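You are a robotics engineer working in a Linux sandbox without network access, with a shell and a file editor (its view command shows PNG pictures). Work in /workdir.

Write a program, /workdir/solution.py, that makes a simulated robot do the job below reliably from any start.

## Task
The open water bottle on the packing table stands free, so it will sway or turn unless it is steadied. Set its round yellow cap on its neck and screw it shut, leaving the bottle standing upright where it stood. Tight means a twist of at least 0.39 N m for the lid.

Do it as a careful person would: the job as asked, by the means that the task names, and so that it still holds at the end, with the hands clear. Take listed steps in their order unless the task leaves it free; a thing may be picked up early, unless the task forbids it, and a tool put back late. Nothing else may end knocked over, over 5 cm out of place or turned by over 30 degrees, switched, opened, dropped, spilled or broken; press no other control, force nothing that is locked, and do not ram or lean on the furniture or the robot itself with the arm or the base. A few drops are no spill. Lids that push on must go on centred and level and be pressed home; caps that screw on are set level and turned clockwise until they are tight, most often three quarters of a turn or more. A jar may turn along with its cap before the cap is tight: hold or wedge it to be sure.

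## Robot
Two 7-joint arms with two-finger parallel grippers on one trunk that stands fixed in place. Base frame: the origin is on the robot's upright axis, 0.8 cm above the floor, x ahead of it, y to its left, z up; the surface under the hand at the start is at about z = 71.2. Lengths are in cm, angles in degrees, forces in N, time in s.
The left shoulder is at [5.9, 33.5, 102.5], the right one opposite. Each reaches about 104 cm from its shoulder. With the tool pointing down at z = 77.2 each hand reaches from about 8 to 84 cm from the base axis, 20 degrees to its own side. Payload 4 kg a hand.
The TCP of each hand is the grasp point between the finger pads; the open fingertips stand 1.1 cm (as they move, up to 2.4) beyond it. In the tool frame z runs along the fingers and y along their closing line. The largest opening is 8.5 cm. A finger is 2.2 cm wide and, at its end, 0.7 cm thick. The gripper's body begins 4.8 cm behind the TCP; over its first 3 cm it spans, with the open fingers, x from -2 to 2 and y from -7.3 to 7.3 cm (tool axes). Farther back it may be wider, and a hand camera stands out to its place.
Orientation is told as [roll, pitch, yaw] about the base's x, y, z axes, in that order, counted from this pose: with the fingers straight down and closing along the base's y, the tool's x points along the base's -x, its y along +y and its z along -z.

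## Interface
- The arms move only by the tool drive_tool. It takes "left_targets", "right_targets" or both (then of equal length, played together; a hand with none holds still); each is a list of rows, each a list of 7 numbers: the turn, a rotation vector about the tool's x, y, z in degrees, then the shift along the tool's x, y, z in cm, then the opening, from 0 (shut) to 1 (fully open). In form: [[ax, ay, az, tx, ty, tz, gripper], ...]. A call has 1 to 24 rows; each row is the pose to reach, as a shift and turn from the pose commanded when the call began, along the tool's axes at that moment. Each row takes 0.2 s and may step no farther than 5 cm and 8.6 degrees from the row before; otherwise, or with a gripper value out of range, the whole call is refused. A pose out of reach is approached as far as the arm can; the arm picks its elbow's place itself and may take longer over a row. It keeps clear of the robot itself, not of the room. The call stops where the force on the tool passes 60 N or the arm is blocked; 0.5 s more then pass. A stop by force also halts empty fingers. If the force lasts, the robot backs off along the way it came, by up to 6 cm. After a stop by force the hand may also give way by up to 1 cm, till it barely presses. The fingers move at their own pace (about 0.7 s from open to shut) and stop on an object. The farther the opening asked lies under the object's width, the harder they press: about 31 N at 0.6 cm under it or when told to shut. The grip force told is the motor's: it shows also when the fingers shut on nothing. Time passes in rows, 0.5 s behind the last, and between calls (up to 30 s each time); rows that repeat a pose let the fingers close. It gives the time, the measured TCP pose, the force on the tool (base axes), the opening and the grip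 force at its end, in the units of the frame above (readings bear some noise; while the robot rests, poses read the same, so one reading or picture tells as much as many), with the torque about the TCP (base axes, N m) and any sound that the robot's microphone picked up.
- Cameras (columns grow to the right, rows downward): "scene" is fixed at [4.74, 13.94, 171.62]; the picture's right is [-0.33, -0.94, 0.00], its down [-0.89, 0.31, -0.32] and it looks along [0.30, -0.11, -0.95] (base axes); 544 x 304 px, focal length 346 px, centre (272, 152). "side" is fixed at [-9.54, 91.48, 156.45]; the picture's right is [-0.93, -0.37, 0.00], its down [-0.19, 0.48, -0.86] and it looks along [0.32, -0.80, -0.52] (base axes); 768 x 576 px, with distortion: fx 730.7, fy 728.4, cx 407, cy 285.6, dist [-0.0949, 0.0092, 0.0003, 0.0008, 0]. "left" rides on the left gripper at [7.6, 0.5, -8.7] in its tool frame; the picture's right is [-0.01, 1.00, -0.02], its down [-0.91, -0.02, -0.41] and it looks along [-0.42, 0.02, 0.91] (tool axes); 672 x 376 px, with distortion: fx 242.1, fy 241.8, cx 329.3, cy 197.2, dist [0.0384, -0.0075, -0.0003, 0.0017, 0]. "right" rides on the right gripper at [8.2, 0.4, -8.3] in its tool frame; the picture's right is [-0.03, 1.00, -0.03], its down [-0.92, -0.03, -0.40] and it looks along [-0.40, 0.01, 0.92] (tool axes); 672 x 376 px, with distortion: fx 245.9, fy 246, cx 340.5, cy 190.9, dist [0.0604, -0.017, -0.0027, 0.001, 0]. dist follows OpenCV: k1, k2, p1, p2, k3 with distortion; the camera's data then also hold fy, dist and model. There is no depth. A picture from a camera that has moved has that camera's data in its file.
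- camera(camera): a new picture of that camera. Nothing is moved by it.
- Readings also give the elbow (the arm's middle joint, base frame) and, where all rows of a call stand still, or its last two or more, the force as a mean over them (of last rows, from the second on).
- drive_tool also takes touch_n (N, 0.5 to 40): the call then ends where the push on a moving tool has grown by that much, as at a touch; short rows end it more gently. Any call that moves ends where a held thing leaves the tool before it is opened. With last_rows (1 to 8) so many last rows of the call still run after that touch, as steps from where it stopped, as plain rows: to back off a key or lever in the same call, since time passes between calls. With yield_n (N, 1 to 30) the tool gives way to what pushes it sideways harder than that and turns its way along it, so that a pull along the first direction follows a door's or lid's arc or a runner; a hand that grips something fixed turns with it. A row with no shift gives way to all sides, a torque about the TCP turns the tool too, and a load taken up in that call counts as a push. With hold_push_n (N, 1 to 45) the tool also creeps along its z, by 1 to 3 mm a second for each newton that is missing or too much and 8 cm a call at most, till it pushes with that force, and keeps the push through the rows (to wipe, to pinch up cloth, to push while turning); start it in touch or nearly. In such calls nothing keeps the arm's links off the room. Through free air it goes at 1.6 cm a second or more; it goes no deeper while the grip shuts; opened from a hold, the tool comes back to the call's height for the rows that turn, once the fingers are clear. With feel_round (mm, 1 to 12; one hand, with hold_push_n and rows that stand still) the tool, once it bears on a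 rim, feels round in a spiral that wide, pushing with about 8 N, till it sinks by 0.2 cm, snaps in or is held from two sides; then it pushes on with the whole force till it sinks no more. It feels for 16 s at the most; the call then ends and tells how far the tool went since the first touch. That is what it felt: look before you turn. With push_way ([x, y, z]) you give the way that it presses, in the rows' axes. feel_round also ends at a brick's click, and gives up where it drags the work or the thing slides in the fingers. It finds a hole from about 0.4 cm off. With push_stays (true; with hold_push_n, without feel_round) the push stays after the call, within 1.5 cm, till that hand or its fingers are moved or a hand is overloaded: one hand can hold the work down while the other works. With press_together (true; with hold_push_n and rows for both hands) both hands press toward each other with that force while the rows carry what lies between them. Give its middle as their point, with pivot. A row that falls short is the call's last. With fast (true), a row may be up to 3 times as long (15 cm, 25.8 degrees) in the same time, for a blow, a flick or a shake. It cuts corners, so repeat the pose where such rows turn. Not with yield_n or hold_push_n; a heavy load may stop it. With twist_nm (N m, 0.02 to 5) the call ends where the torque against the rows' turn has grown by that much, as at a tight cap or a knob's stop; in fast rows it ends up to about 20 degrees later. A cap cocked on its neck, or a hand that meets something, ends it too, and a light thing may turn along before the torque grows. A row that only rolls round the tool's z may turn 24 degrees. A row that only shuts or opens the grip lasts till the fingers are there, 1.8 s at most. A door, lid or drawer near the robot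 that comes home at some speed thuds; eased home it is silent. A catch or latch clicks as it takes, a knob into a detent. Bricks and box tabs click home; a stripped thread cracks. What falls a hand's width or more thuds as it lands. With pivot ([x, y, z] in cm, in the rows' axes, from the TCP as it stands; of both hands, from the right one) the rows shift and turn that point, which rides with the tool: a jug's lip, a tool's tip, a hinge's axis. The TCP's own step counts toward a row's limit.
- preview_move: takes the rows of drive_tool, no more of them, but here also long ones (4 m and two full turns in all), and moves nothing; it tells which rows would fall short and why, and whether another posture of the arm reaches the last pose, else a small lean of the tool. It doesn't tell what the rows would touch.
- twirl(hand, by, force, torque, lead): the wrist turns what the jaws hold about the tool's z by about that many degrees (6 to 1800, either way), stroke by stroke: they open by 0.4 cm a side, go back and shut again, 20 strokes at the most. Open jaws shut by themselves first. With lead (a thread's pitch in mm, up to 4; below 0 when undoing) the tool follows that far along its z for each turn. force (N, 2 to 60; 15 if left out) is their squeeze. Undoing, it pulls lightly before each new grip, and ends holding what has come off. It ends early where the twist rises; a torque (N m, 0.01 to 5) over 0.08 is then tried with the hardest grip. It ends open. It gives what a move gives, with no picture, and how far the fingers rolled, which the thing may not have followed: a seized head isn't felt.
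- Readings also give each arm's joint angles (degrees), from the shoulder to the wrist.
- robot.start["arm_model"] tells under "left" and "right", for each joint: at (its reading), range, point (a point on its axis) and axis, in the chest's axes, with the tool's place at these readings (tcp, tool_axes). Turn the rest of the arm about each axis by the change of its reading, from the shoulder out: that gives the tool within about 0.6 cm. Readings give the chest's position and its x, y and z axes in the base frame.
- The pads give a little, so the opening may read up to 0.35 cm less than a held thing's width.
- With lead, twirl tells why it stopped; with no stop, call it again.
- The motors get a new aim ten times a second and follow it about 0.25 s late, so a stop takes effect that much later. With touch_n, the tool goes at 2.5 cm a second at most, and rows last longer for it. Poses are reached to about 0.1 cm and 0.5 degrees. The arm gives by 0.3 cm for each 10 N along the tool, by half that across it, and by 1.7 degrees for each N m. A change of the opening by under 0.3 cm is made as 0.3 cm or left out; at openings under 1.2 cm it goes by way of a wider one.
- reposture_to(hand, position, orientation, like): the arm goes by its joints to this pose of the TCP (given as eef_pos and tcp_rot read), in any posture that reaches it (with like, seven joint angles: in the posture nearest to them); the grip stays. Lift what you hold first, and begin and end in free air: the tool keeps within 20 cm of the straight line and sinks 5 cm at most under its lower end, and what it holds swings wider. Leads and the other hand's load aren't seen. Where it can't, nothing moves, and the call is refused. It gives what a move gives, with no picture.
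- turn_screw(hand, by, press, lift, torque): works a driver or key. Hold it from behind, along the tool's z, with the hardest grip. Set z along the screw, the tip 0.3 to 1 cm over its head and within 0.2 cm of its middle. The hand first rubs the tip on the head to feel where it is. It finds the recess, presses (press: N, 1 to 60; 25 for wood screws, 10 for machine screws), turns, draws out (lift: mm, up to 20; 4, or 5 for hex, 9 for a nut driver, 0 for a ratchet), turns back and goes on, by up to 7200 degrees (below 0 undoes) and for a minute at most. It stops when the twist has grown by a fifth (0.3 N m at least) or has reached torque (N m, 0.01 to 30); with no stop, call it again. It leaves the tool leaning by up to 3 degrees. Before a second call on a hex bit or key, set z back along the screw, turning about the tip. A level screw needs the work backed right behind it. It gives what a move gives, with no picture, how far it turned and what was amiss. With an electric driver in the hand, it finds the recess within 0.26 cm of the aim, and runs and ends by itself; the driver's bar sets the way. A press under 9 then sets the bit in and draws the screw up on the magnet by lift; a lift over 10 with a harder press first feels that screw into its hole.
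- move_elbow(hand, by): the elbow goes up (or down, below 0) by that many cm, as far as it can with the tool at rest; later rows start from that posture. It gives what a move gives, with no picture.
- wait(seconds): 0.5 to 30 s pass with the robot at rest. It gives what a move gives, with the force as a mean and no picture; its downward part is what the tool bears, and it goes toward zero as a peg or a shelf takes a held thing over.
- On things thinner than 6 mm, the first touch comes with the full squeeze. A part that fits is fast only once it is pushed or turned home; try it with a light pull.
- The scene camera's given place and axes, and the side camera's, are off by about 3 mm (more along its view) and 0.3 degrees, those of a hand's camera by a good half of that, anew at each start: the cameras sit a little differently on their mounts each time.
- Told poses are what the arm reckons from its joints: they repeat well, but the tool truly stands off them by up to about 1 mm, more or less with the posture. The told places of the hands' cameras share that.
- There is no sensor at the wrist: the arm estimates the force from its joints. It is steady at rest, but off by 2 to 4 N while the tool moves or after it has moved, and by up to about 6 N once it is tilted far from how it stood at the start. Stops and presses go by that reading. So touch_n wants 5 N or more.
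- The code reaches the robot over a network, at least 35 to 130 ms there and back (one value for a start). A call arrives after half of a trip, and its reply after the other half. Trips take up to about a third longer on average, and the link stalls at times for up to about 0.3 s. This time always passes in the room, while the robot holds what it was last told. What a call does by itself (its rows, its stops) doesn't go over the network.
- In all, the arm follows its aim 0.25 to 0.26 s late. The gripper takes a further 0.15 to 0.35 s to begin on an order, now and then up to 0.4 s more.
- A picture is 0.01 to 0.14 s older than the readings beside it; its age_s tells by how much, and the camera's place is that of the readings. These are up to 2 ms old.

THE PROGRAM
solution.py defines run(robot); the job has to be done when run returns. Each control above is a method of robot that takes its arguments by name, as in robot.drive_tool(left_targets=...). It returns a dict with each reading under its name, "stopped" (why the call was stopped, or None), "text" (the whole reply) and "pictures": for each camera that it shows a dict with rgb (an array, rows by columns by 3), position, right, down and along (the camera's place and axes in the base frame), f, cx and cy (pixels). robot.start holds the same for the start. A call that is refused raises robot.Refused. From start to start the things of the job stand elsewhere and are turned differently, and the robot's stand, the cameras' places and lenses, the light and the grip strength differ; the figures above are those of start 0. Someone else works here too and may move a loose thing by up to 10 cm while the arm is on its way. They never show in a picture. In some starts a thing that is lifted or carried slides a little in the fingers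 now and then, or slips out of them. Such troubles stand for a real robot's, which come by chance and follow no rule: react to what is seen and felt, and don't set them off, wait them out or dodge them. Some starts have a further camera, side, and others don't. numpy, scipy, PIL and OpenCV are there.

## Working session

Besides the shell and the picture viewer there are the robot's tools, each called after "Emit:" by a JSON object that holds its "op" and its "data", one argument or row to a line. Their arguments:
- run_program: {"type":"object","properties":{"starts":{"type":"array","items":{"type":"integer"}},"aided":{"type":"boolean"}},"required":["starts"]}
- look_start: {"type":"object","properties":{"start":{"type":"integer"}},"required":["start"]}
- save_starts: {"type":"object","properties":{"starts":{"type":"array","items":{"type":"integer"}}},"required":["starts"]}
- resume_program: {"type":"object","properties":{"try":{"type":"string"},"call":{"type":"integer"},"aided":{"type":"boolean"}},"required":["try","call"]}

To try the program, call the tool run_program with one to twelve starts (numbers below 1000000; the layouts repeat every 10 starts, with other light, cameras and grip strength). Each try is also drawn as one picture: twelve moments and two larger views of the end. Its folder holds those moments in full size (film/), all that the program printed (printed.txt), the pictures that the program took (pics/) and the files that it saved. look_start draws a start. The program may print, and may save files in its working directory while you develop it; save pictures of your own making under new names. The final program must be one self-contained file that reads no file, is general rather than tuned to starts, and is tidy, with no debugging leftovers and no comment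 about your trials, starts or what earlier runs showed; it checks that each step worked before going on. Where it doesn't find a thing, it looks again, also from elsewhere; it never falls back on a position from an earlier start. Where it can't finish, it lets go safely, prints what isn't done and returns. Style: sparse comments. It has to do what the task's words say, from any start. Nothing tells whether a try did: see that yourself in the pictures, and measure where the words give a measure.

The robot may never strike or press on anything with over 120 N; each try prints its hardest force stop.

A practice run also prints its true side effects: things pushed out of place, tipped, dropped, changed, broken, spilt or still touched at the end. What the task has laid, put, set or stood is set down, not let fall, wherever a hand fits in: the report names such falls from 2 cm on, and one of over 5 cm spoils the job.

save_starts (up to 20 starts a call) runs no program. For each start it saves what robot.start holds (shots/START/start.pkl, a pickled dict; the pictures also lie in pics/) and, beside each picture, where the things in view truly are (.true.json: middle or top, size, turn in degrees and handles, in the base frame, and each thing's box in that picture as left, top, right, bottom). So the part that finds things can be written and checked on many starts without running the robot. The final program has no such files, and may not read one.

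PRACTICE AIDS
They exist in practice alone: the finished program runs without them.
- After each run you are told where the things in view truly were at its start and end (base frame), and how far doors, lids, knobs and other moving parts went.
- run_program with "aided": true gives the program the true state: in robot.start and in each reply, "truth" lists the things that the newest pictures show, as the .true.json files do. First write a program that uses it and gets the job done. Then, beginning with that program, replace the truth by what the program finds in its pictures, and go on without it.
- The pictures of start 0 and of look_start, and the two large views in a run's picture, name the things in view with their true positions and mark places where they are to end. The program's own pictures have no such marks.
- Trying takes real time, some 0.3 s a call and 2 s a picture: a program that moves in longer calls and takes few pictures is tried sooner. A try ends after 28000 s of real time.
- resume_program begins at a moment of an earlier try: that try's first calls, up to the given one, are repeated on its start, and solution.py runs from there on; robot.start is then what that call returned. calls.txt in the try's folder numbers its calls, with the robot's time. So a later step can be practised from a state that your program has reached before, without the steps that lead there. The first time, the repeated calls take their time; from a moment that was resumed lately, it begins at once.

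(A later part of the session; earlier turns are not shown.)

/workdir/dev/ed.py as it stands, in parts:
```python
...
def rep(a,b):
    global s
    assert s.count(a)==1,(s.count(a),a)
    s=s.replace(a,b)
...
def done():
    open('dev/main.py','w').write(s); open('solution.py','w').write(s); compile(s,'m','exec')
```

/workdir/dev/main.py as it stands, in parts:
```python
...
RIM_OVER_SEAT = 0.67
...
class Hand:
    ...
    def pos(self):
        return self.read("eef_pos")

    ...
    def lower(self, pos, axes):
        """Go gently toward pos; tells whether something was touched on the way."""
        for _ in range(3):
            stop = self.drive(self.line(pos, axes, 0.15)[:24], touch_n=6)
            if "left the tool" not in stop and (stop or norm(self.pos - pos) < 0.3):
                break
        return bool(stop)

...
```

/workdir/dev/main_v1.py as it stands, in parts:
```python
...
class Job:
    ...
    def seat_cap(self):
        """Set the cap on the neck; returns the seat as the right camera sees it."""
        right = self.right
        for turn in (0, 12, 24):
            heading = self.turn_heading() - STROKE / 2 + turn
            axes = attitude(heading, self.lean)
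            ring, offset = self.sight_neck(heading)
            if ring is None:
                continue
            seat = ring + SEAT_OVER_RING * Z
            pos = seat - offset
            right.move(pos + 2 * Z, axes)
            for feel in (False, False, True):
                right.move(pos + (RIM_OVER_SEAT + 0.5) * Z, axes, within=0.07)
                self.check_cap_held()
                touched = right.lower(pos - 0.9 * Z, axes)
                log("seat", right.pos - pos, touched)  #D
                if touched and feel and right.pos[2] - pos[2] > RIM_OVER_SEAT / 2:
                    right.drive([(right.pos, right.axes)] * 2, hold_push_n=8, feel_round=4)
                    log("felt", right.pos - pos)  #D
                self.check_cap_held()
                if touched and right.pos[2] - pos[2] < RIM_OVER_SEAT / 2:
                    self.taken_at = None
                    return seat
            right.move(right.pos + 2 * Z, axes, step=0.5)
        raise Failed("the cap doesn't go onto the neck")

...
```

```bash
cd /workdir && wc dev/main.py && cat dev/main.py
```

```text
  765  4200 35158 dev/main.py
"""Screw the yellow cap onto the water bottle: the left hand steadies, the right hand turns."""
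import cv2
import numpy as np
from scipy import ndimage
from scipy.spatial.transform import Rotation

# Sizes in cm; heights on the bottle count from its foot.
BODY_R = 3.2
LABEL_Z = (6.3, 11.25)
RING_R, RING_H, RING_Z = 1.5, 0.42, 20.0
CAP_R, CAP_H = 1.53, 1.3
SEAT_OVER_RING = 1.31
RIM_OVER_SEAT = 0.67
PITCH = 0.36

GRASP_OVER_TOUCH = 0.48
HOLD_Z = 11.5
HOLD_OPENING = 5.3      # holds the twist without crushing the thin wall
TIGHT_NM, AIM_NM = 0.39, 0.56
GIVE = 1.7              # degrees by which an arm gives for each N m
WRIST = 31.0
REACH = 71.8

Z = np.array([0.0, 0.0, 1.0])
TOOL_DOWN = np.diag([-1.0, 1.0, -1.0])
SHOULDER = {"left": np.array([5.9, 33.5, 102.5]), "right": np.array([5.9, -33.5, 102.5])}
TABLE = np.array([58.0, 0.0, 71.7])    # middle of the searched space
# The gripper as balls in its own frame: x, y, z, radius.
HAND = np.array([(0, s * y, z, r) for s in (-1, 1)
                 for y, z, r in ((3.3, 0.5, 1.4), (4.3, -3, 1.9), (4.6, -6.5, 2.2))]
                + [(0, 0, -z, 4.6) for z in (11, 16, 21, 26, 31)]
                + [(8, 0, -9, 2.8), (5.5, 2.5, -17, 2.8), (5.5, -2.5, -17, 2.8)])


class Failed(Exception):
    """The job can't go on."""


class Retry(Exception):
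    """The cap has to be found and fetched again."""


def log(*a):  #D
    print(*[np.round(x, 2) if isinstance(x, (float, np.ndarray)) else x for x in a], file=open("log.txt", "a"))  #D
# ---------------------------------------------------------------- geometry

def norm(v):
    return np.linalg.norm(v, axis=-1)


def unit(v):
    return v / (norm(v)[..., None] + 1e-9)


def way(heading):
    a = np.radians(heading)
    return np.stack([np.cos(a), np.sin(a), np.zeros_like(a)], -1)


def azimuth(v):
    return np.degrees(np.arctan2(v[1], v[0]))


def attitude(heading, lean):
    """Tool axes with the camera toward heading and the fingers raised that way by lean."""
    return Rotation.from_euler("yz", [lean, heading - 180], degrees=True).as_matrix() @ TOOL_DOWN


def cap_grasp(cap, heading, lean):
    """Pose that has the pads' lowest corner at the cap's axis, just above its lower edge."""
    axes, t = attitude(heading, lean), np.radians(lean)
    ahead = min(1.1 * np.cos(t) - 0.15, 1.3 * np.tan(t))
    tips = cap + Z * (0.18 - CAP_H / 2 + 1.1 * np.sin(t)) + way(heading) * ahead
    return tips - 2.32 * axes[:, 2], axes


def wrist_offset(pos, axes):
    return pos - WRIST * axes[:, 2] - SHOULDER["right"]


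def within_reach(pos, axes):
    v = wrist_offset(pos, axes)
    excess = norm(v[:2]) - np.sqrt(REACH ** 2 - v[2] ** 2)
    return pos - max(excess, 0) * way(azimuth(v)), axes


def grid(centre, radius, step, heights=(0,)):
    n = int(radius / step + 0.5)
    side = np.arange(-n, n + 1) * step
    return centre + np.stack(np.meshgrid(side, side, heights), -1).reshape(-1, 3)


# ------------------------------------------------------------------ vision

class View:
    def __init__(self, picture):
        self.picture = picture
        self.eye = np.array(picture["position"], float)
        self.axes = np.array([picture[k] for k in ("right", "down", "along")], float)
        red, green, blue = cv2.split(cv2.GaussianBlur(picture["rgb"].astype(np.float32), (0, 0), 0.65))
        self.warm, self.blue = (red + green) / 2, blue
        self.yellow = np.log((self.warm + 12) / (blue + 12))
        self.green = np.log((green + 12) / (red + 12))

    def project(self, points):
        pic = self.picture
        c = (points - self.eye) @ self.axes.T
        depth = np.where(c[..., 2] > 1, c[..., 2], np.nan)
        x, y = c[..., 0] / depth, c[..., 1] / depth
        k1, k2, p1, p2, k3 = pic.get("dist", [0] * 5)
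        q = np.minimum(x * x + y * y, 2.5)
        s = 1 + q * (k1 + q * (k2 + q * k3))
        return (pic["cx"] + pic["f"] * (x * s + 2 * p1 * x * y + p2 * (q + 2 * x * x)),
                pic["cy"] + pic.get("fy", pic["f"]) * (y * s + 2 * p2 * x * y + p1 * (q + 2 * y * y)))

    def sample(self, image, points):
        """The image's values where these points show; NaN outside the picture."""
        column, row = self.project(points)
        return ndimage.map_coordinates(image, np.nan_to_num([row, column], nan=-9), order=1, cval=np.nan)

    def at_height(self, point, z):
        """The place at height z on the sight line through point."""
        return self.eye + (point - self.eye) * (z - self.eye[2]) / (point[2] - self.eye[2])

    def pixel_size(self, point):
        return norm(point - self.eye) / self.picture["f"]


def rim_normal(outward, sight):
    """Outward normal of a level circle's outline, square to the line of sight."""
    return unit(outward * sight[..., 2:] - Z * (outward * sight).sum(-1, keepdims=True))


def bottle_contrast(view, rings, image, high, low, full):
    """Mean of image[high] - image[low], in units of full, for a bottle under each ring place.

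    The points are given as (toward the camera, sideways, height)."""
    toward = unit((view.eye - rings[:, None]) * [1, 1, 0])
    p = np.array(high + low, float)
    values = view.sample(image, rings[:, None] + p[:, :1] * toward + p[:, 1:2] * np.cross(Z, toward)
                         + (p[:, 2:] - RING_Z) * Z)
    return np.nan_to_num(np.tanh((values[:, :len(high)] - values[:, len(high):]) / full)).mean(1)


def front(radius, height, n=3):
    return [(radius * np.cos(t), radius * np.sin(t), height) for t in np.linspace(-0.7, 0.7, n)]


def flank(side, heights, ahead=0.0):
    return [(ahead, side, z) for z in heights]


def bottle_score(view, rings):
    """Near 1 for a pale body on the wood, with a green-edged label and a yellow ring."""
    def yellower(high, low):
        return bottle_contrast(view, rings, view.yellow, high, low, 0.11)

    def paler(heights):
        return np.minimum(*[yellower(flank(s * (BODY_R + 0.7), heights), flank(s * (BODY_R - 0.7), heights))
                            for s in (-1, 1)])

    band = np.minimum(*[bottle_contrast(view, rings, view.green, front(BODY_R, 6.7), front(BODY_R, z), 0.09)
                        for z in (4.5, 9.5)])
    return (0.2 * (paler((8, 9.2, 10.4)) + paler((1.5, 3.5)) + band)
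            + 0.15 * yellower(front(RING_R, RING_Z), front(1.4, 18.6))
            + 0.05 * yellower(front(RING_R, RING_Z), front(-1.2, 22))
            + 0.1 * yellower(front(BODY_R, 5.3), front(BODY_R, 9.5))
            + 0.1 * yellower(front(BODY_R + 0.7, -0.7), front(BODY_R, 1.5)))


def fit_bottle(view, ring):
    """The ring's place from a close side view, by the edges of the ring and of the label."""
    def score(rings, d):
        def edge(image, high, low, full):
            return bottle_contrast(view, rings, image, high, low, full)

        total = 0
        for s in (-1, 1):
            z, inside = RING_Z + s * RING_H / 2, min(d, RING_H / 2)
            total += edge(view.yellow, front(RING_R, z - s * inside, 7), front(RING_R, z + s * d, 7), 0.6)
            total += edge(view.yellow, flank(s * (RING_R - d), [RING_Z]), flank(s * (RING_R + d), [RING_Z]), 0.6) / 2
            total += edge(view.yellow, flank(s * (wide + d), label, ahead), flank(s * (wide - d), label, ahead), 0.4)
        total += edge(view.green, front(BODY_R, LABEL_Z[0] + 0.2, 7), front(BODY_R, LABEL_Z[0] - 0.1 - d, 7), 0.4)
        return total + edge(view.green, front(BODY_R, LABEL_Z[1], 7), front(BODY_R, LABEL_Z[1] - 0.4, 7), 0.2) / 2

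    label = np.linspace(7, 11, 7)
    ahead = BODY_R ** 2 / max(norm((ring - view.eye)[:2]), 2 * BODY_R)
    wide = np.sqrt(BODY_R ** 2 - ahead ** 2)
    for radius, step, d in ((1.75, 0.25, 0.3), (0.42, 0.07, 0.12)):
        rings = grid(ring, radius, step, np.arange(-radius, radius + 0.01, step))
        ring = rings[score(rings, d).argmax()]
    return ring


def fit_ring(view, ring):
    """The neck ring seen from above, kept at the given height, and its contrast."""
    def score(rings, pixels):
        sight = view.eye - rings[:, None]
        wall = (outward * sight).sum(-1, keepdims=True) > RING_R
        d = rim_normal(outward, sight) * pixels * view.pixel_size(ring)
        outer = rings[:, None] + outward * RING_R + Z * np.where(wall, -RING_H / 2, RING_H / 2)
        inner = rings[:, None] + outward * (RING_R - 0.12) + Z * RING_H / 2
        steps = np.hstack([view.sample(image, outer - d) - view.sample(image, outer + d),
                           (view.sample(image, inner + d) - view.sample(image, inner - d))[:, 4:-4]])
        return np.nan_to_num(np.tanh(steps / 40)).mean(1)

    image = view.warm - 0.7 * view.blue
    outward = way(azimuth(view.eye - ring) + np.linspace(-115, 115, 24))
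    for reach, step, pixels in ((1.5, 0.05, 1.5), (0.1, 0.01, 1.0)):
        rings = grid(ring, reach, step)
        scores = score(rings, pixels)
        ring = rings[scores.argmax()]
    return ring, scores.max()


def cap_outline(view, caps, outward, radius=CAP_R):
    sight = view.eye - caps[..., None, :]
    wall = (outward * sight).sum(-1, keepdims=True) > radius
    points = caps[..., None, :] + outward * radius + Z * np.where(wall, -CAP_H / 2, CAP_H / 2 - 0.1)
    return points, rim_normal(outward, sight)


def cap_score(view, caps):
    """How much yellower a cap-sized patch is than all that surrounds it."""
    points, normals = cap_outline(view, caps, way(np.arange(0.0, 360, 30)))
    inside = np.sort(np.nan_to_num(view.sample(view.yellow, points - 0.55 * normals)), 1)
    outside = np.sort(np.nan_to_num(view.sample(view.yellow, points + 0.8 * normals), nan=9), 1)
    return np.tanh(2 * np.maximum(inside[:, :8].mean(1) - outside[:, -3:].mean(1), 0))


def fit_cap(view, cap):
    """The cap's middle, kept at the given height, and the radius that it seems to have there."""
    radius, pixel = CAP_R, view.pixel_size(cap)
    outward = way(np.arange(0.0, 360, 5))
    caps = grid(cap, 0.7, 0.07)
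    points, normals = cap_outline(view, caps, outward[::3])
    steps = view.sample(view.yellow, points - 0.15 * normals) - view.sample(view.yellow, points + 0.15 * normals)
    cap = caps[np.nan_to_num(np.tanh(steps / 0.6)).mean(1).argmax()]
    for _ in range(3):
        points, normals = cap_outline(view, cap, outward, radius)
        along = np.linspace(-3.5, 3.5, 29) * pixel
        spokes = points[:, None] + normals[:, None] * along[:, None]
        warm, blue = (np.nan_to_num(view.sample(image, spokes)) for image in (view.warm, view.blue))
        edge = np.hypot(np.maximum(warm[:, :-6] - warm[:, 6:], 0), 1.5 * np.maximum(blue[:, 6:] - blue[:, :-6], 0))
        offsets = along[3:-3][edge.argmax(1)]
        slopes, weights = np.c_[normals[:, :2], (normals * outward).sum(1)], np.ones(72)
        for _ in range(6):
            change = np.linalg.lstsq(slopes * weights[:, None], offsets * weights, rcond=None)[0]
            weights = 1 / np.hypot(1, (slopes @ change - offsets) / (0.5 * pixel))
        cap, radius = cap + [*change[:2], 0], radius + change[2]
    return cap, radius


def range_cap(view, cap):
    """The cap's middle, with its distance taken from its size."""
    for _ in range(3):
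        cap, radius = fit_cap(view, cap)
        cap = view.eye + (cap - view.eye) * CAP_R / radius
    return cap


def search(score, views, centre, radius, step, any_height=False, allowed=None):
    """The best place round centre and its score, summed over the views."""
    def total(places):
        return sum(np.maximum(score(view, places), 0) for view in views)

    places = grid(centre, radius, step, (-0.7, 0.7) if any_height else (0,))
    if allowed:
        places = places[allowed(places)]
    scores, peaks = total(places), []
    for _ in range(8):
        peak = places[scores.argmax()]
        scores[norm(places - peak) < 3] = -1
        peaks.append(grid(peak, 1.4 * step, step / 3, np.linspace(-0.9, 0.9, 7) if any_height else (0,)))
    places = np.vstack(peaks)
    scores = total(places)
    return places[scores.argmax()], scores.max()


# ------------------------------------------------------------------ motion

class Hand:
    def __init__(self, robot, name, readings):
        self.robot, self.name, self.readings = robot, name, readings
        self.asked = 8.5

    def read(self, what):
        return np.array(self.readings[f"{self.name}_{what}"], float)

    @property
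    def pos(self):
        return self.read("eef_pos")

    @property
    def axes(self):
        return Rotation.from_euler("xyz", self.read("tcp_rot"), degrees=True).as_matrix() @ TOOL_DOWN

    def drive(self, poses, **options):
        """Run through up to 24 poses; returns why the call stopped, or ''."""
        start, frame = self.pos, self.axes
        rows = [[*Rotation.from_matrix(frame.T @ axes).as_rotvec(degrees=True), *(frame.T @ (pos - start)),
                 self.asked / 8.5] for pos, axes in poses]
        reply = self.robot.drive_tool(**{f"{self.name}_targets": np.array(rows).tolist()}, **options)
        self.readings.update(reply)
        log("   ", reply["time"], self.name[0], self.pos, "e", norm(self.pos - poses[-1][0]), "o", self.read("opening"), self.read("finger_force"), np.round(self.read("joint angles")).astype(int).tolist(), (reply["stopped"] or "")[:70])  #D
        return reply["stopped"] or ""

    def travel(self, poses):
        """Like drive, where nothing should be in the way; False if a held thing shifted."""
        stop = self.drive(poses)
        if stop and "left the tool" not in stop:
            raise Failed(f"the {self.name} arm was stopped ({stop})")
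        return not stop

    def line(self, pos, axes, step):
        start, frame = self.pos, self.axes
        turn = Rotation.from_matrix(axes @ frame.T).as_rotvec()
        n = int(np.ceil(max(norm(pos - start) / step, np.degrees(norm(turn)) / 7.5, 1)))
        return [(start + (pos - start) * s, Rotation.from_rotvec(turn * s).as_matrix() @ frame)
                for s in np.arange(1, n + 1) / n]

    def move(self, pos, axes=None, step=3.0, within=0.5):
        """Go straight to a pose, correcting until it is reached."""
        pos, axes = np.array(pos, float), self.axes if axes is None else axes
        for _ in range(5):
            poses = self.line(pos, axes, step)
            if self.travel(poses[:24]) and len(poses) <= 24 and norm(self.pos - pos) < within:
                return
        if norm(self.pos - pos) > max(within, 0.5):
            raise Failed(f"the {self.name} arm can't reach {np.round(pos).tolist()}")

    def take_posture(self, pos, axes, joints, detours):
        orientation = Rotation.from_matrix(axes @ TOOL_DOWN).as_euler("xyz", degrees=True).tolist()
        for start in [self.pos[:2], *detours]:
            self.move([*start, 114], within=5)
            try:
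                reply = self.robot.reposture_to(hand=self.name, position=pos, orientation=orientation, like=joints)
            except self.robot.Refused:
                log("refused", self.name, start)  #D
< truncated lines 342-446 >
...")
            ring, score = search(bottle_score, [view], self.ring, 2.5, 0.5, True)
            ring = fit_bottle(view, ring)
            log("approach", back, ring, score)  #D
            if score < 0.55 or norm(ring - self.ring) > 0.2 * back:
                self.left.move(self.hold_place(heading, 20), axes, within=4)
                self.left.move(self.left.pos + 24 * Z, attitude(heading, 76), within=3)
                return False
            self.ring = ring
        self.left.move(self.hold_place(heading, 4), axes)
        self.left.move(self.hold_place(heading, 0), axes, step=1, within=0.15)
        return True

    def hold_bottle(self):
        views = [self.look("left")]
        self.left.move((32, 50, 108), attitude(-58, 78))
        for _ in range(4):
            self.find_bottle(views)
            views = []
            if not self.approach_bottle():
                continue
            # Closed in one go: in small steps the fingers hunt on the soft wall.
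            self.left.grip(7.0)
            self.left.grip(HOLD_OPENING)
            if self.left.read("opening") > HOLD_OPENING + 0.08:
                return
            self.release_bottle()
            self.left.move(self.left.pos + 24 * Z, within=3)
        raise Failed("the bottle couldn't be held")

    def release_bottle(self):
        if self.left.asked < 8.5:
            self.left.grip(8.5)
            self.left.move(self.left.pos - 12 * self.left.axes[:, 2], step=1.5, within=2)

    # Fetching the cap

    def turn_heading(self):
        return azimuth(self.ring - SHOULDER["right"])

    def swing(self, lean):
        """How far to either side of turn_heading the right hand reaches on the neck."""
        poses = {half: cap_grasp(self.ring + 3 * Z, self.turn_heading() + half, lean) for half in range(10, 36, 5)}
        return max((half for half, pose in poses.items() if norm(wrist_offset(*pose)) < REACH), default=0)

    def clearance(self, pos, axes):
        """Gap between the right hand at this pose and the bottle or the left hand."""
        balls, others = pos + HAND[:, :3] @ axes.T, self.left.pos + HAND[:, :3] @ self.left.axes.T
        offsets = balls - self.ring
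        offsets[:, 2] = np.maximum(offsets[:, 2] + 1.5, 0)
        return min((norm(offsets) - BODY_R - HAND[:, 3]).min(),
                   (norm(balls[:, None] - others) - HAND[:, 3] - HAND[:, 3:]).min())

    def plan_grasp(self, cap):
        """The most upright grasp that is clear of the bottle and reaches both cap and neck."""
        straight, plans = azimuth(cap - SHOULDER["right"]), []
        for lean in range(0, 60, 2):
            swing = self.swing(lean)
            for turn in range(-100, 101, 10):
                pos, axes = cap_grasp(cap, straight + turn, lean)
                if swing and norm(wrist_offset(pos + 2.5 * Z, axes)) < REACH:
                    gap = min(self.clearance(pos + up * Z, axes) for up in (0, 4, 8, 12, 16))
                    merit = min(gap, 2.5) - 0.005 * abs(turn) - 0.03 * lean + 0.3 * np.log(swing)
                    plans.append((merit, gap, straight + turn, lean))
        if not plans or max(plans)[1] < 0:
            raise Failed("the cap lies where the hand can't take it")
        log("plan", np.array(max(plans)), straight)  #D
        return max(plans)[2:]

    def find_cap(self):
        def allowed(caps):
            return norm((caps - self.ring)[:, :2]) > BODY_R + 1

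        middle = np.array([TABLE[0], TABLE[1], self.ring[2] - RING_Z + CAP_H / 2])
        heading = self.turn_heading()
        for turn, offset in ((None, None), (-30, (-5, -25)), (10, (-5, -8)), (-30, (10, -30)), (40, (-15, -5))):
            if offset:
                self.right.move(*within_reach(self.ring + [*offset, 16], attitude(heading + turn, 25)), within=3)
            cap, score = search(cap_score, self.look_all(), middle, 48, 0.6, allowed=allowed)
            log("find_cap", cap, score)  #D
            if score > 0.55:
                return cap
        raise Failed("the cap wasn't found")

    def sight_cap(self, cap, tolerance):
        """A new view of the cap and its place in it; it has to be within tolerance of cap."""
        view = self.look("right")
        place, score = search(cap_score, [view], cap, tolerance, 0.4)
        if score > 0.3:
            place, _ = fit_cap(view, place)
        log("sight", place, score, norm(place - cap))  #D
        if not (score > 0.3 and norm(place - cap) < tolerance):
            raise Retry("the cap isn't where it was")
        return view, place

    def viewpoints(self, target, heading, sides):
        """Cap and neck are seen from the same offsets, so the camera's errors cancel between them."""
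        spots = [target + 4 * Z - 5 * way(heading) + side * way(heading - 90) for side in sides]
        return [within_reach(*cap_grasp(spot, heading, self.lean)) for spot in spots]

    def rise(self):
        """Take the right hand up to where it passes over the bottle."""
        pos = self.right.pos
        pos[2] = max(pos[2], self.ring[2] + 7)
        self.right.move(*within_reach(pos, self.right.axes), within=1.5)

    def holds_cap(self):
        return abs(self.right.read("opening") - 2 * CAP_R) < 0.4

    def check_cap_held(self):
        if not self.holds_cap():
            raise Retry("the cap isn't in the fingers")

    def locate_cap(self):
        """Ends with the right hand just over the cap; returns the sightings and the hand's heading."""
        right, cap = self.right, self.find_cap()
        heading, self.lean = self.plan_grasp(cap)
        right.asked = 5.5
        right.move(*within_reach(*cap_grasp(cap + 26 * Z, heading, self.lean)), within=1.5)
        _, cap = self.sight_cap(cap, 2.5)

        def room(sides):
            return min(1.5, *[self.clearance(*pose) for pose in self.viewpoints(cap, heading, sides)])

        self.sides = max([(4, -4), (0, 4), (0, -4), (3, 6), (-3, -6)], key=room)
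        log("NOTE sides", self.sides, room(self.sides))  #D
        sightings = []
        for pose in self.viewpoints(cap, heading, self.sides):
            right.move(*pose)
            sightings.append(self.sight_cap(cap, 1.5))
        cap = (sightings[0][1] + sightings[1][1]) / 2
        right.move(*cap_grasp(cap + 3 * Z, heading, self.lean))
        self.sight_cap(cap, 0.6)
        return sightings, heading

    def pick_cap(self):
        right = self.right
        sightings, heading = self.locate_cap()
        cap = np.mean([place for _, place in sightings], 0)
        pos, axes = cap_grasp(cap, heading, self.lean)
        right.move(pos + Z, axes, within=0.15)
        if not right.lower(pos - 1.5 * Z, axes) or right.pos[2] > pos[2] + 0.5:
            raise Retry("the fingers didn't meet the table beside the cap")
        height = cap[2] + right.pos[2] + GRASP_OVER_TOUCH - pos[2]
        log("sees_higher", cap[2] - height, "spread", (sightings[0][0].at_height(sightings[0][1], height) - sightings[1][0].at_height(sightings[1][1], height)) @ axes)  #D
        if abs(height - cap[2]) < 0.55:
            self.ring[2] += height - cap[2]
        cap = np.mean([view.at_height(place, height) for view, place in sightings], 0)
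        pos, _ = cap_grasp(cap, heading, self.lean)
        right.move(pos, axes, within=0.12)
        _, before = self.sight_cap(cap, 0.6)
        right.grip(0)
        self.check_cap_held()
        view, after = self.sight_cap(before, 1.2)
        self.taken_at = pos, axes
        self.in_hand = (cap + after - before - right.pos) @ right.axes
        self.in_view = (range_cap(view, after) - right.pos) @ right.axes
        log("NOTE in_hand", self.in_hand, self.in_view)  #D
        right.move(pos + 2 * Z, axes, step=1)
        self.rise()
        self.check_cap_held()

    # Closing the bottle

    def locate_neck(self, heading):
        """The ring's place as the right camera sees it, or None."""
        fits = []
        for pose in self.viewpoints(self.ring, heading, self.sides):
            self.right.move(*pose)
            self.check_cap_held()
            fits.append(fit_ring(self.look("right"), self.ring))
        (first, second), contrasts = zip(*fits)
        log("ring", (first + second) / 2, (first - second) @ self.right.axes, np.array(contrasts))  #D
        return (first + second) / 2 if norm(first - second) < 0.6 and min(contrasts) > 0.15 else None

    def slide(self):
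        """How far the cap has moved in the fingers."""
        was = self.right.pos + self.right.axes @ self.in_view
        view, cap = self.sight_cap(was, 2)
        shift, sight = range_cap(view, cap) - was, unit(was - view.eye)
        log("held", shift)  #D
        # A small change of its seeming size comes from the light.
        return shift - sight * np.clip(shift @ sight, -0.2, 0.2)

    def seat_cap(self):
        """Set the cap on the neck; returns its place there."""
        right = self.right
        for share in (1, 0.7, 0.4, 1):
            heading = self.turn_heading() - share * self.swing(self.lean)
            axes, ring = attitude(heading, self.lean), self.locate_neck(heading)
            if ring is None:
                continue
            slide = self.slide()
            if norm(slide) > 0.75:
                raise Retry("the cap slides in the fingers")
            seat = ring + SEAT_OVER_RING * Z
            pos = seat - axes @ self.in_hand - slide
            right.move(pos + 2 * Z, axes)
            right.move(pos + (RIM_OVER_SEAT + 0.5) * Z, axes, within=0.08)
            self.check_cap_held()
            touched = right.lower(pos - 0.9 * Z, axes)
            log("seat", (right.pos - pos) @ attitude(heading, 0) * [-1, 1, -1], touched)  #D
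            if touched and right.pos[2] - pos[2] > RIM_OVER_SEAT / 2:
                right.drive([(right.pos, right.axes)] * 2, hold_push_n=8, feel_round=5)
                log("felt", (right.pos - pos) @ attitude(heading, 0) * [-1, 1, -1], self.readings["stopped"])  #D
            self.check_cap_held()
            if touched and abs(right.pos[2] - pos[2]) < RIM_OVER_SEAT / 2:
                self.look("right")  #D
                self.taken_at = None
                return seat
            right.move(pos + 3 * Z, axes, step=0.5)
        raise Failed("the cap doesn't go onto the neck")

    def find_axis(self, seat):
        """Let the cap settle; seen from two headings, its sideways offsets give the axis of the turn."""
        right, ways, offsets = self.right, [], []
        right.grip(4.8)
        for angle in (0, azimuth(right.axes[:, 0]) - self.turn_heading() - self.swing(self.lean)):
            if angle:
                right.turn(seat, angle, 7)
            _, cap = self.sight_cap(seat, 1.5)
            ways.append(right.axes[:2, 1])
            offsets.append(cap[:2] @ ways[-1] - self.in_view[1])
        axis = np.append(np.linalg.solve(ways, offsets), seat[2])
        log("axis", axis, "seat-axis", (seat - axis) @ attitude(azimuth(right.axes[:, 0]) + angle, 0), "swing", self.swing(self.lean))  #D
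        return axis if norm(axis - seat) < 0.9 else seat

    def strokes(self, cap):
        """Turn the cap step by step, gripping anew as needed; yields the angle so far and the twist.

        The twist is read from the left arm's give, which is steadier than the estimated torque."""
        right, swing = self.right, self.swing(self.lean)
        total, twists = 0.0, [0.0, 0.0]
        while True:
            sunk = PITCH * min(total, 270) / 360
            right.move(*cap_grasp(cap - sunk * Z, self.turn_heading() + swing, self.lean), within=0.12)
            slack, rest = self.left.axes, 2 * swing
            right.grip(0)
            while rest > 0:
                self.check_cap_held()
                step = min(rest, 3 if max(twists[-2:]) > 0.15 else 10)
                right.turn(cap, step, 4, PITCH)
                rest, total = rest - step, total + step
                twists.append(self.left.turned_since(slack) / GIVE)
                log("twist", total, twists[-1], right.read("torque")[2], self.left.read("torque")[2], right.read("ft_force"), self.left.read("opening"), self.left.read("finger_force"))  #D
                yield total, np.median(twists[-3:])
            right.grip(4.5)
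            right.turn(cap, -2 * swing, 7)

    def screw_cap(self, cap):
        """Turn until the twist is well over what is asked, or grows no more because a grip slips."""
        peak = peak_at = free_until = 0.0
        for total, twist in self.strokes(cap):
            if peak < 0.2 or (twist < 0.1 and peak < TIGHT_NM):
                peak, free_until = twist, total
            if twist > peak + 0.03:
                peak, peak_at = twist, total
            slips = peak > TIGHT_NM + 0.06 and total - peak_at > 5
            if peak > AIM_NM or slips or total - free_until >= 30 or total > 720:
                break
        log("NOTE tight", total, peak)  #D
        if peak < TIGHT_NM:
            raise Failed(f"the twist only reached {peak:.2f} N m")

    def withdraw_right(self):
        right = self.right
        if right.asked < 5.5:
            right.grip(5.5)
        right.move(right.pos - 2 * right.axes[:, 2], step=1, within=1.5)
        self.rise()

    def put_cap_back(self):
        if self.taken_at and self.holds_cap():
            pos, axes = self.taken_at
            self.rise()
            self.right.move(*within_reach(pos + 25 * Z, axes), within=1.5)
            self.right.move(pos + 2 * Z, axes)
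            self.right.lower(pos - Z, axes)
        self.taken_at = None

    def close_bottle(self):
        for _ in range(6):
            try:
                self.pick_cap()
                self.screw_cap(self.find_axis(self.seat_cap()))
                return
            except Retry as trouble:
                reason = trouble
                log("RETRY", trouble)  #D
                self.put_cap_back()
                self.withdraw_right()
        raise Failed(reason)

    def let_go(self):
        for step in (self.put_cap_back, self.withdraw_right, self.release_bottle):
            try:
                step()
            except (Failed, self.robot.Refused) as trouble:
                print(f"The hands may not be clear: {trouble}")

    def check_result(self):
        view = self.look("left")
        ring, score = search(bottle_score, [view], self.ring, 2, 0.5)
        capped = bottle_contrast(view, ring[None], view.yellow, front(CAP_R, 21), front(1.4, 18.2), 0.3)[0]
        log("result", ring - self.ring, score, capped)  #D
        if score < 0.5 or capped < 0.5:
            print("Not confirmed: the bottle isn't seen standing capped in its place.")


def run(robot):
    job = Job(robot)
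    try:
        job.get_ready()
        job.hold_bottle()
        job.close_bottle()
    except (Failed, robot.Refused) as trouble:
        print(f"Not done: the cap isn't screwed tight, because {trouble}.")
        if job.ring is not None:
            job.let_go()
        return
    job.let_go()
    job.check_result()
```

```bash
cd /workdir && sed -n 335,455p dev/main.py
```

```text
            self.move([*start, 114], within=5)
            try:
                reply = self.robot.reposture_to(hand=self.name, position=pos, orientation=orientation, like=joints)
            except self.robot.Refused:
                log("refused", self.name, start)  #D
                continue
            self.readings.update(reply)
            log("posture", reply["time"], self.name, self.pos, self.read("joint angles"), reply["stopped"])  #D
            if norm(self.pos - pos) < 3:
                return
        raise Failed(f"the {self.name} arm can't take its working posture")

    def lower(self, pos, axes):
        """Go gently toward pos; tells whether something was touched on the way."""
        for _ in range(3):
            stop = self.drive(self.line(pos, axes, 0.15)[:24], touch_n=6)
            if "left the tool" not in stop and (stop or norm(self.pos - pos) < 0.3):
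                break
        return bool(stop)

    def grip(self, opening):
        self.asked = opening
        for _ in range(3):
            if not self.drive([(self.pos, self.axes)]):
                break

    def turn(self, centre, angle, step, pitch=0.0):
        """Turn clockwise round the upright through centre, sinking by pitch for each turn."""
        poses = []
        for a in np.linspace(0, angle, int(abs(angle) / step) + 2)[1:]:
            spin = Rotation.from_euler("z", -a, degrees=True).as_matrix()
            poses.append((centre + spin @ (self.pos - centre) - Z * pitch * a / 360, spin @ self.axes))
        self.travel(poses)

    def turned_since(self, axes):
        return -Rotation.from_matrix(self.axes @ axes.T).as_rotvec(degrees=True)[2]


# --------------------------------------------------------------------- job

class Job:
    def __init__(self, robot):
        self.robot = robot
        self.readings = dict(robot.start)
        self.left = Hand(robot, "left", self.readings)
        self.right = Hand(robot, "right", self.readings)
        self.fixed_cameras = [name for name in ("scene", "side") if name in robot.start["pictures"]]
        self.ring = None        # middle of the bottle's neck ring
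        self.lean = None        # of the right hand, from taking the cap to the last stroke
        self.sides = None       # sideways offsets of the two views that locate cap and neck
        self.in_hand = None     # the held cap in the tool's frame
        self.in_view = None     # the same, as one close picture shows it
        self.taken_at = None    # the pose of the pick, while the cap is carried

    def look(self, camera):
        rep = self.robot.camera(camera=camera)  #D
        self.n = getattr(self, "n", 0) + 1; tag = __import__("sys")._getframe(1).f_code.co_name  #D
        __import__("pickle").dump(rep, open(f"p{self.n:02d}_{camera}_{tag}.pkl", "wb"))  #D
        t = rep.get("truth") or []; t = t["things"] if isinstance(t, dict) else t  #D
        log("pic", self.n, camera, tag, [(o["centre"], o.get("yaw"), o.get("tilt")) for o in t if o["name"] in ("lid", "water bottle")])  #D
        return View(rep["pictures"][camera])  #D
        return View(self.robot.camera(camera=camera)["pictures"][camera])

    def look_all(self):
        return [self.look(name) for name in ["left", "right"] + self.fixed_cameras]

    def get_ready(self):
        self.right.take_posture([50, -20, 112], attitude(35, 35), [5, 0, 0, 105, -25, 45, 45], [(42, -18), (36, -28)])
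        # With its camera on top, the level left hand needs its wrist bent the other way.
        self.left.take_posture([42, 46, 113], attitude(-78, 68), [-54, 32, 0, 87, 117, -106, -42], [(40, 35), (36, 45)])

    # The bottle

    def hold_heading(self):
        return azimuth(self.ring - SHOULDER["left"]) - 42

    def hold_place(self, heading, back):
        return self.ring + Z * (HOLD_Z - RING_Z) - back * way(heading)

    def find_bottle(self, views):
        """Ends with the left hand high behind the bottle, having confirmed it from there."""
        def allowed(rings):
            far = norm((rings - SHOULDER["left"])[:, :2])
            fresh = [norm((rings - place)[:, :2]) > 4 for place in ruled_out]
            return np.all([far > 20, far < 95, rings[:, 1] > -25, *fresh], 0)

        views, ruled_out = views + self.look_all(), []
        for _ in range(6):
            self.ring, total = search(bottle_score, views, TABLE + RING_Z * Z, 43, 0.8, True, allowed)
            heading = self.hold_heading()
            self.left.move(self.hold_place(heading, 22) + 24 * Z, attitude(heading, 76), within=3)
            views.append(self.look("left"))
            ring, score = search(bottle_score, views[-1:], self.ring, 12, 0.5)
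            log("find_bottle", self.ring, total, ring, score)  #D
            if score > 0.62 and norm(ring - self.ring) < 3:
                self.ring = ring
                return
            ruled_out.append(self.ring)
            views = views[-1:] if score > 0.7 else views + [self.look(name) for name in self.fixed_cameras]
        raise Failed("the bottle wasn't found")

    def approach_bottle(self):
        """Bring the open left hand round the bottle; False if it is no longer where it was."""
        heading = self.hold_heading()
        axes = attitude(heading, 90)
        for back in (17, 10, 5):
            self.left.move(self.hold_place(heading, back), axes)
            if back > 10:
                self.readings.update(self.robot.move_elbow(hand="left", by=20))
            view = self.look("left")
            ring, score = search(bottle_score, [view], self.ring, 2.5, 0.5, True)
            ring = fit_bottle(view, ring)
            log("approach", back, ring, score)  #D
            if score < 0.55 or norm(ring - self.ring) > 0.2 * back:
                self.left.move(self.hold_place(heading, 20), axes, within=4)
                self.left.move(self.left.pos + 24 * Z, attitude(heading, 76), within=3)
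                return False
            self.ring = ring
        self.left.move(self.hold_place(heading, 4), axes)
        self.left.move(self.hold_place(heading, 0), axes, step=1, within=0.15)
        return True
```

```bash
cd /workdir && cat dev/ed.py dev/summ.py; ls runs | tail -15
```

```text
s=open('dev/main.py').read()
def rep(a,b):
    global s
    assert s.count(a)==1,(s.count(a),a)
    s=s.replace(a,b)
def between(a,b,new):
    global s
    i=s.index(a); j=s.index(b,i)
    s=s[:i]+new+s[j:]
def done():
    open('dev/main.py','w').write(s); open('solution.py','w').write(s); compile(s,'m','exec')
import sys,glob,re
for d in sorted(glob.glob(f'runs/{sys.argv[1]}_start*')):
    L=open(d+'/log.txt').read().splitlines()
    print('==',d[5:], open(d+'/printed.txt').read().strip(),end=' ')
    tw=[l.split() for l in L if l.startswith('twist')]
    for l in L:
        if re.match(sys.argv[2] if len(sys.argv)>2 else r'(refused|RETRY|seat|felt|held|axis|result|ring|sees|NOTE)',l): print('|',re.sub(r'\s+',' ',l.replace('NOTE ',''))[:70],end=' ')
    if tw: print('| tw',' '.join(f'{float(t[1]):.0f}:{t[2][1:]}' for t in tw if abs(float(t[2]))>0.13),'F',tw[-1][-1],end='')
    print()
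037_start58
037_start60
037_start61
037_start67
038_start61
039_start56
039_start61
039_start62
039_start63
039_start64
039_start65
039_start68
039_start69
039_start70
039_start77
```

```bash
cd /workdir && python - <<'E'
import sys; sys.path.insert(0,'dev')
from ed import *
rep("if touched and abs(right.pos[2] - pos[2]) < RIM_OVER_SEAT / 2:","if touched and right.pos[2] - pos[2] < RIM_OVER_SEAT / 2:")
rep("touched = right.lower(pos - 0.9 * Z, axes)","touched = right.lower(pos - 0.8 * Z, axes)")
done()
E
python dev/summ.py 039 '(seat|felt|held)'
```

```text
== 039_start56  | held [ 0.16 -0.01 0.18] | seat [-0. -0.03 0.65] True | felt [-0.18 0.14 0.01] stopped in row 2 (right hand): it sank and bear | tw 250:.18 253:.24 256:.35 259:.41 262:.47 265:.59 268:.59 F 14.5
== 039_start61  | held [0.01 0.05 0.58] | seat [ 0. -0.04 -0.1 ] True | tw 250:.24 253:.35 256:.41 259:.47 262:.59 265:.65 F 16.0
== 039_start62  | held [-0.14 -0.07 0.35] | seat [-0.01 -0.03 -0.31] True | tw 250:.24 253:.29 256:.35 259:.47 262:.53 265:.65 268:.71 F 16.0
== 039_start63  | held [ 0.03 -0. -0.02] | seat [-0.07 -0. -0.02] True | tw 250:.29 253:.35 256:.41 259:.53 262:.59 265:.65 F 18.9
== 039_start64  | held [-0.05 0.09 0.09] | seat [-0.02 -0.07 0. ] True | tw 250:.24 253:.29 256:.41 259:.47 262:.53 265:.65 268:.71 F 16.4
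== 039_start65  | held [0.03 0.09 0.17] | seat [-0. 0.03 -0.02] True | tw 250:.24 253:.29 256:.35 259:.41 262:.29 265:.35 268:.24 271:.47 274:.47 277:.59 280:.71 F 12.6
== 039_start68  | held [0.11 0.04 0.93] | held [0.14 0.02 0.44] | seat [-0.01 0.01 -0.08] True | tw 250:.18 253:.29 256:.35 259:.41 262:.53 265:.59 268:.65 F 14.0
== 039_start69  | held [ 0.04 -0.03 0.1 ] | seat [ 0.06 -0.05 0.52] True | felt [-0.12 -0.47 -0.14] stopped in row 2 (right hand): it sank and be | tw 250:.29 253:.35 256:.41 259:.47 262:.53 265:.65 268:.71 F 18.1
== 039_start70  | held [0.06 0.01 0.08] | seat [ 0.02 -0.08 0. ] True | tw 250:.18 253:.24 256:.35 259:.41 262:.53 265:.59 268:.65 F 16.4
== 039_start77  | held [0.02 0.07 0.08] | seat [ 0.01 -0.03 0.01] True | tw 250:.24 253:.29 256:.41 259:.41 262:.35 265:.35 268:.29 271:.24 274:.18 277:.18 280:.47 283:.53 F 10.6
```

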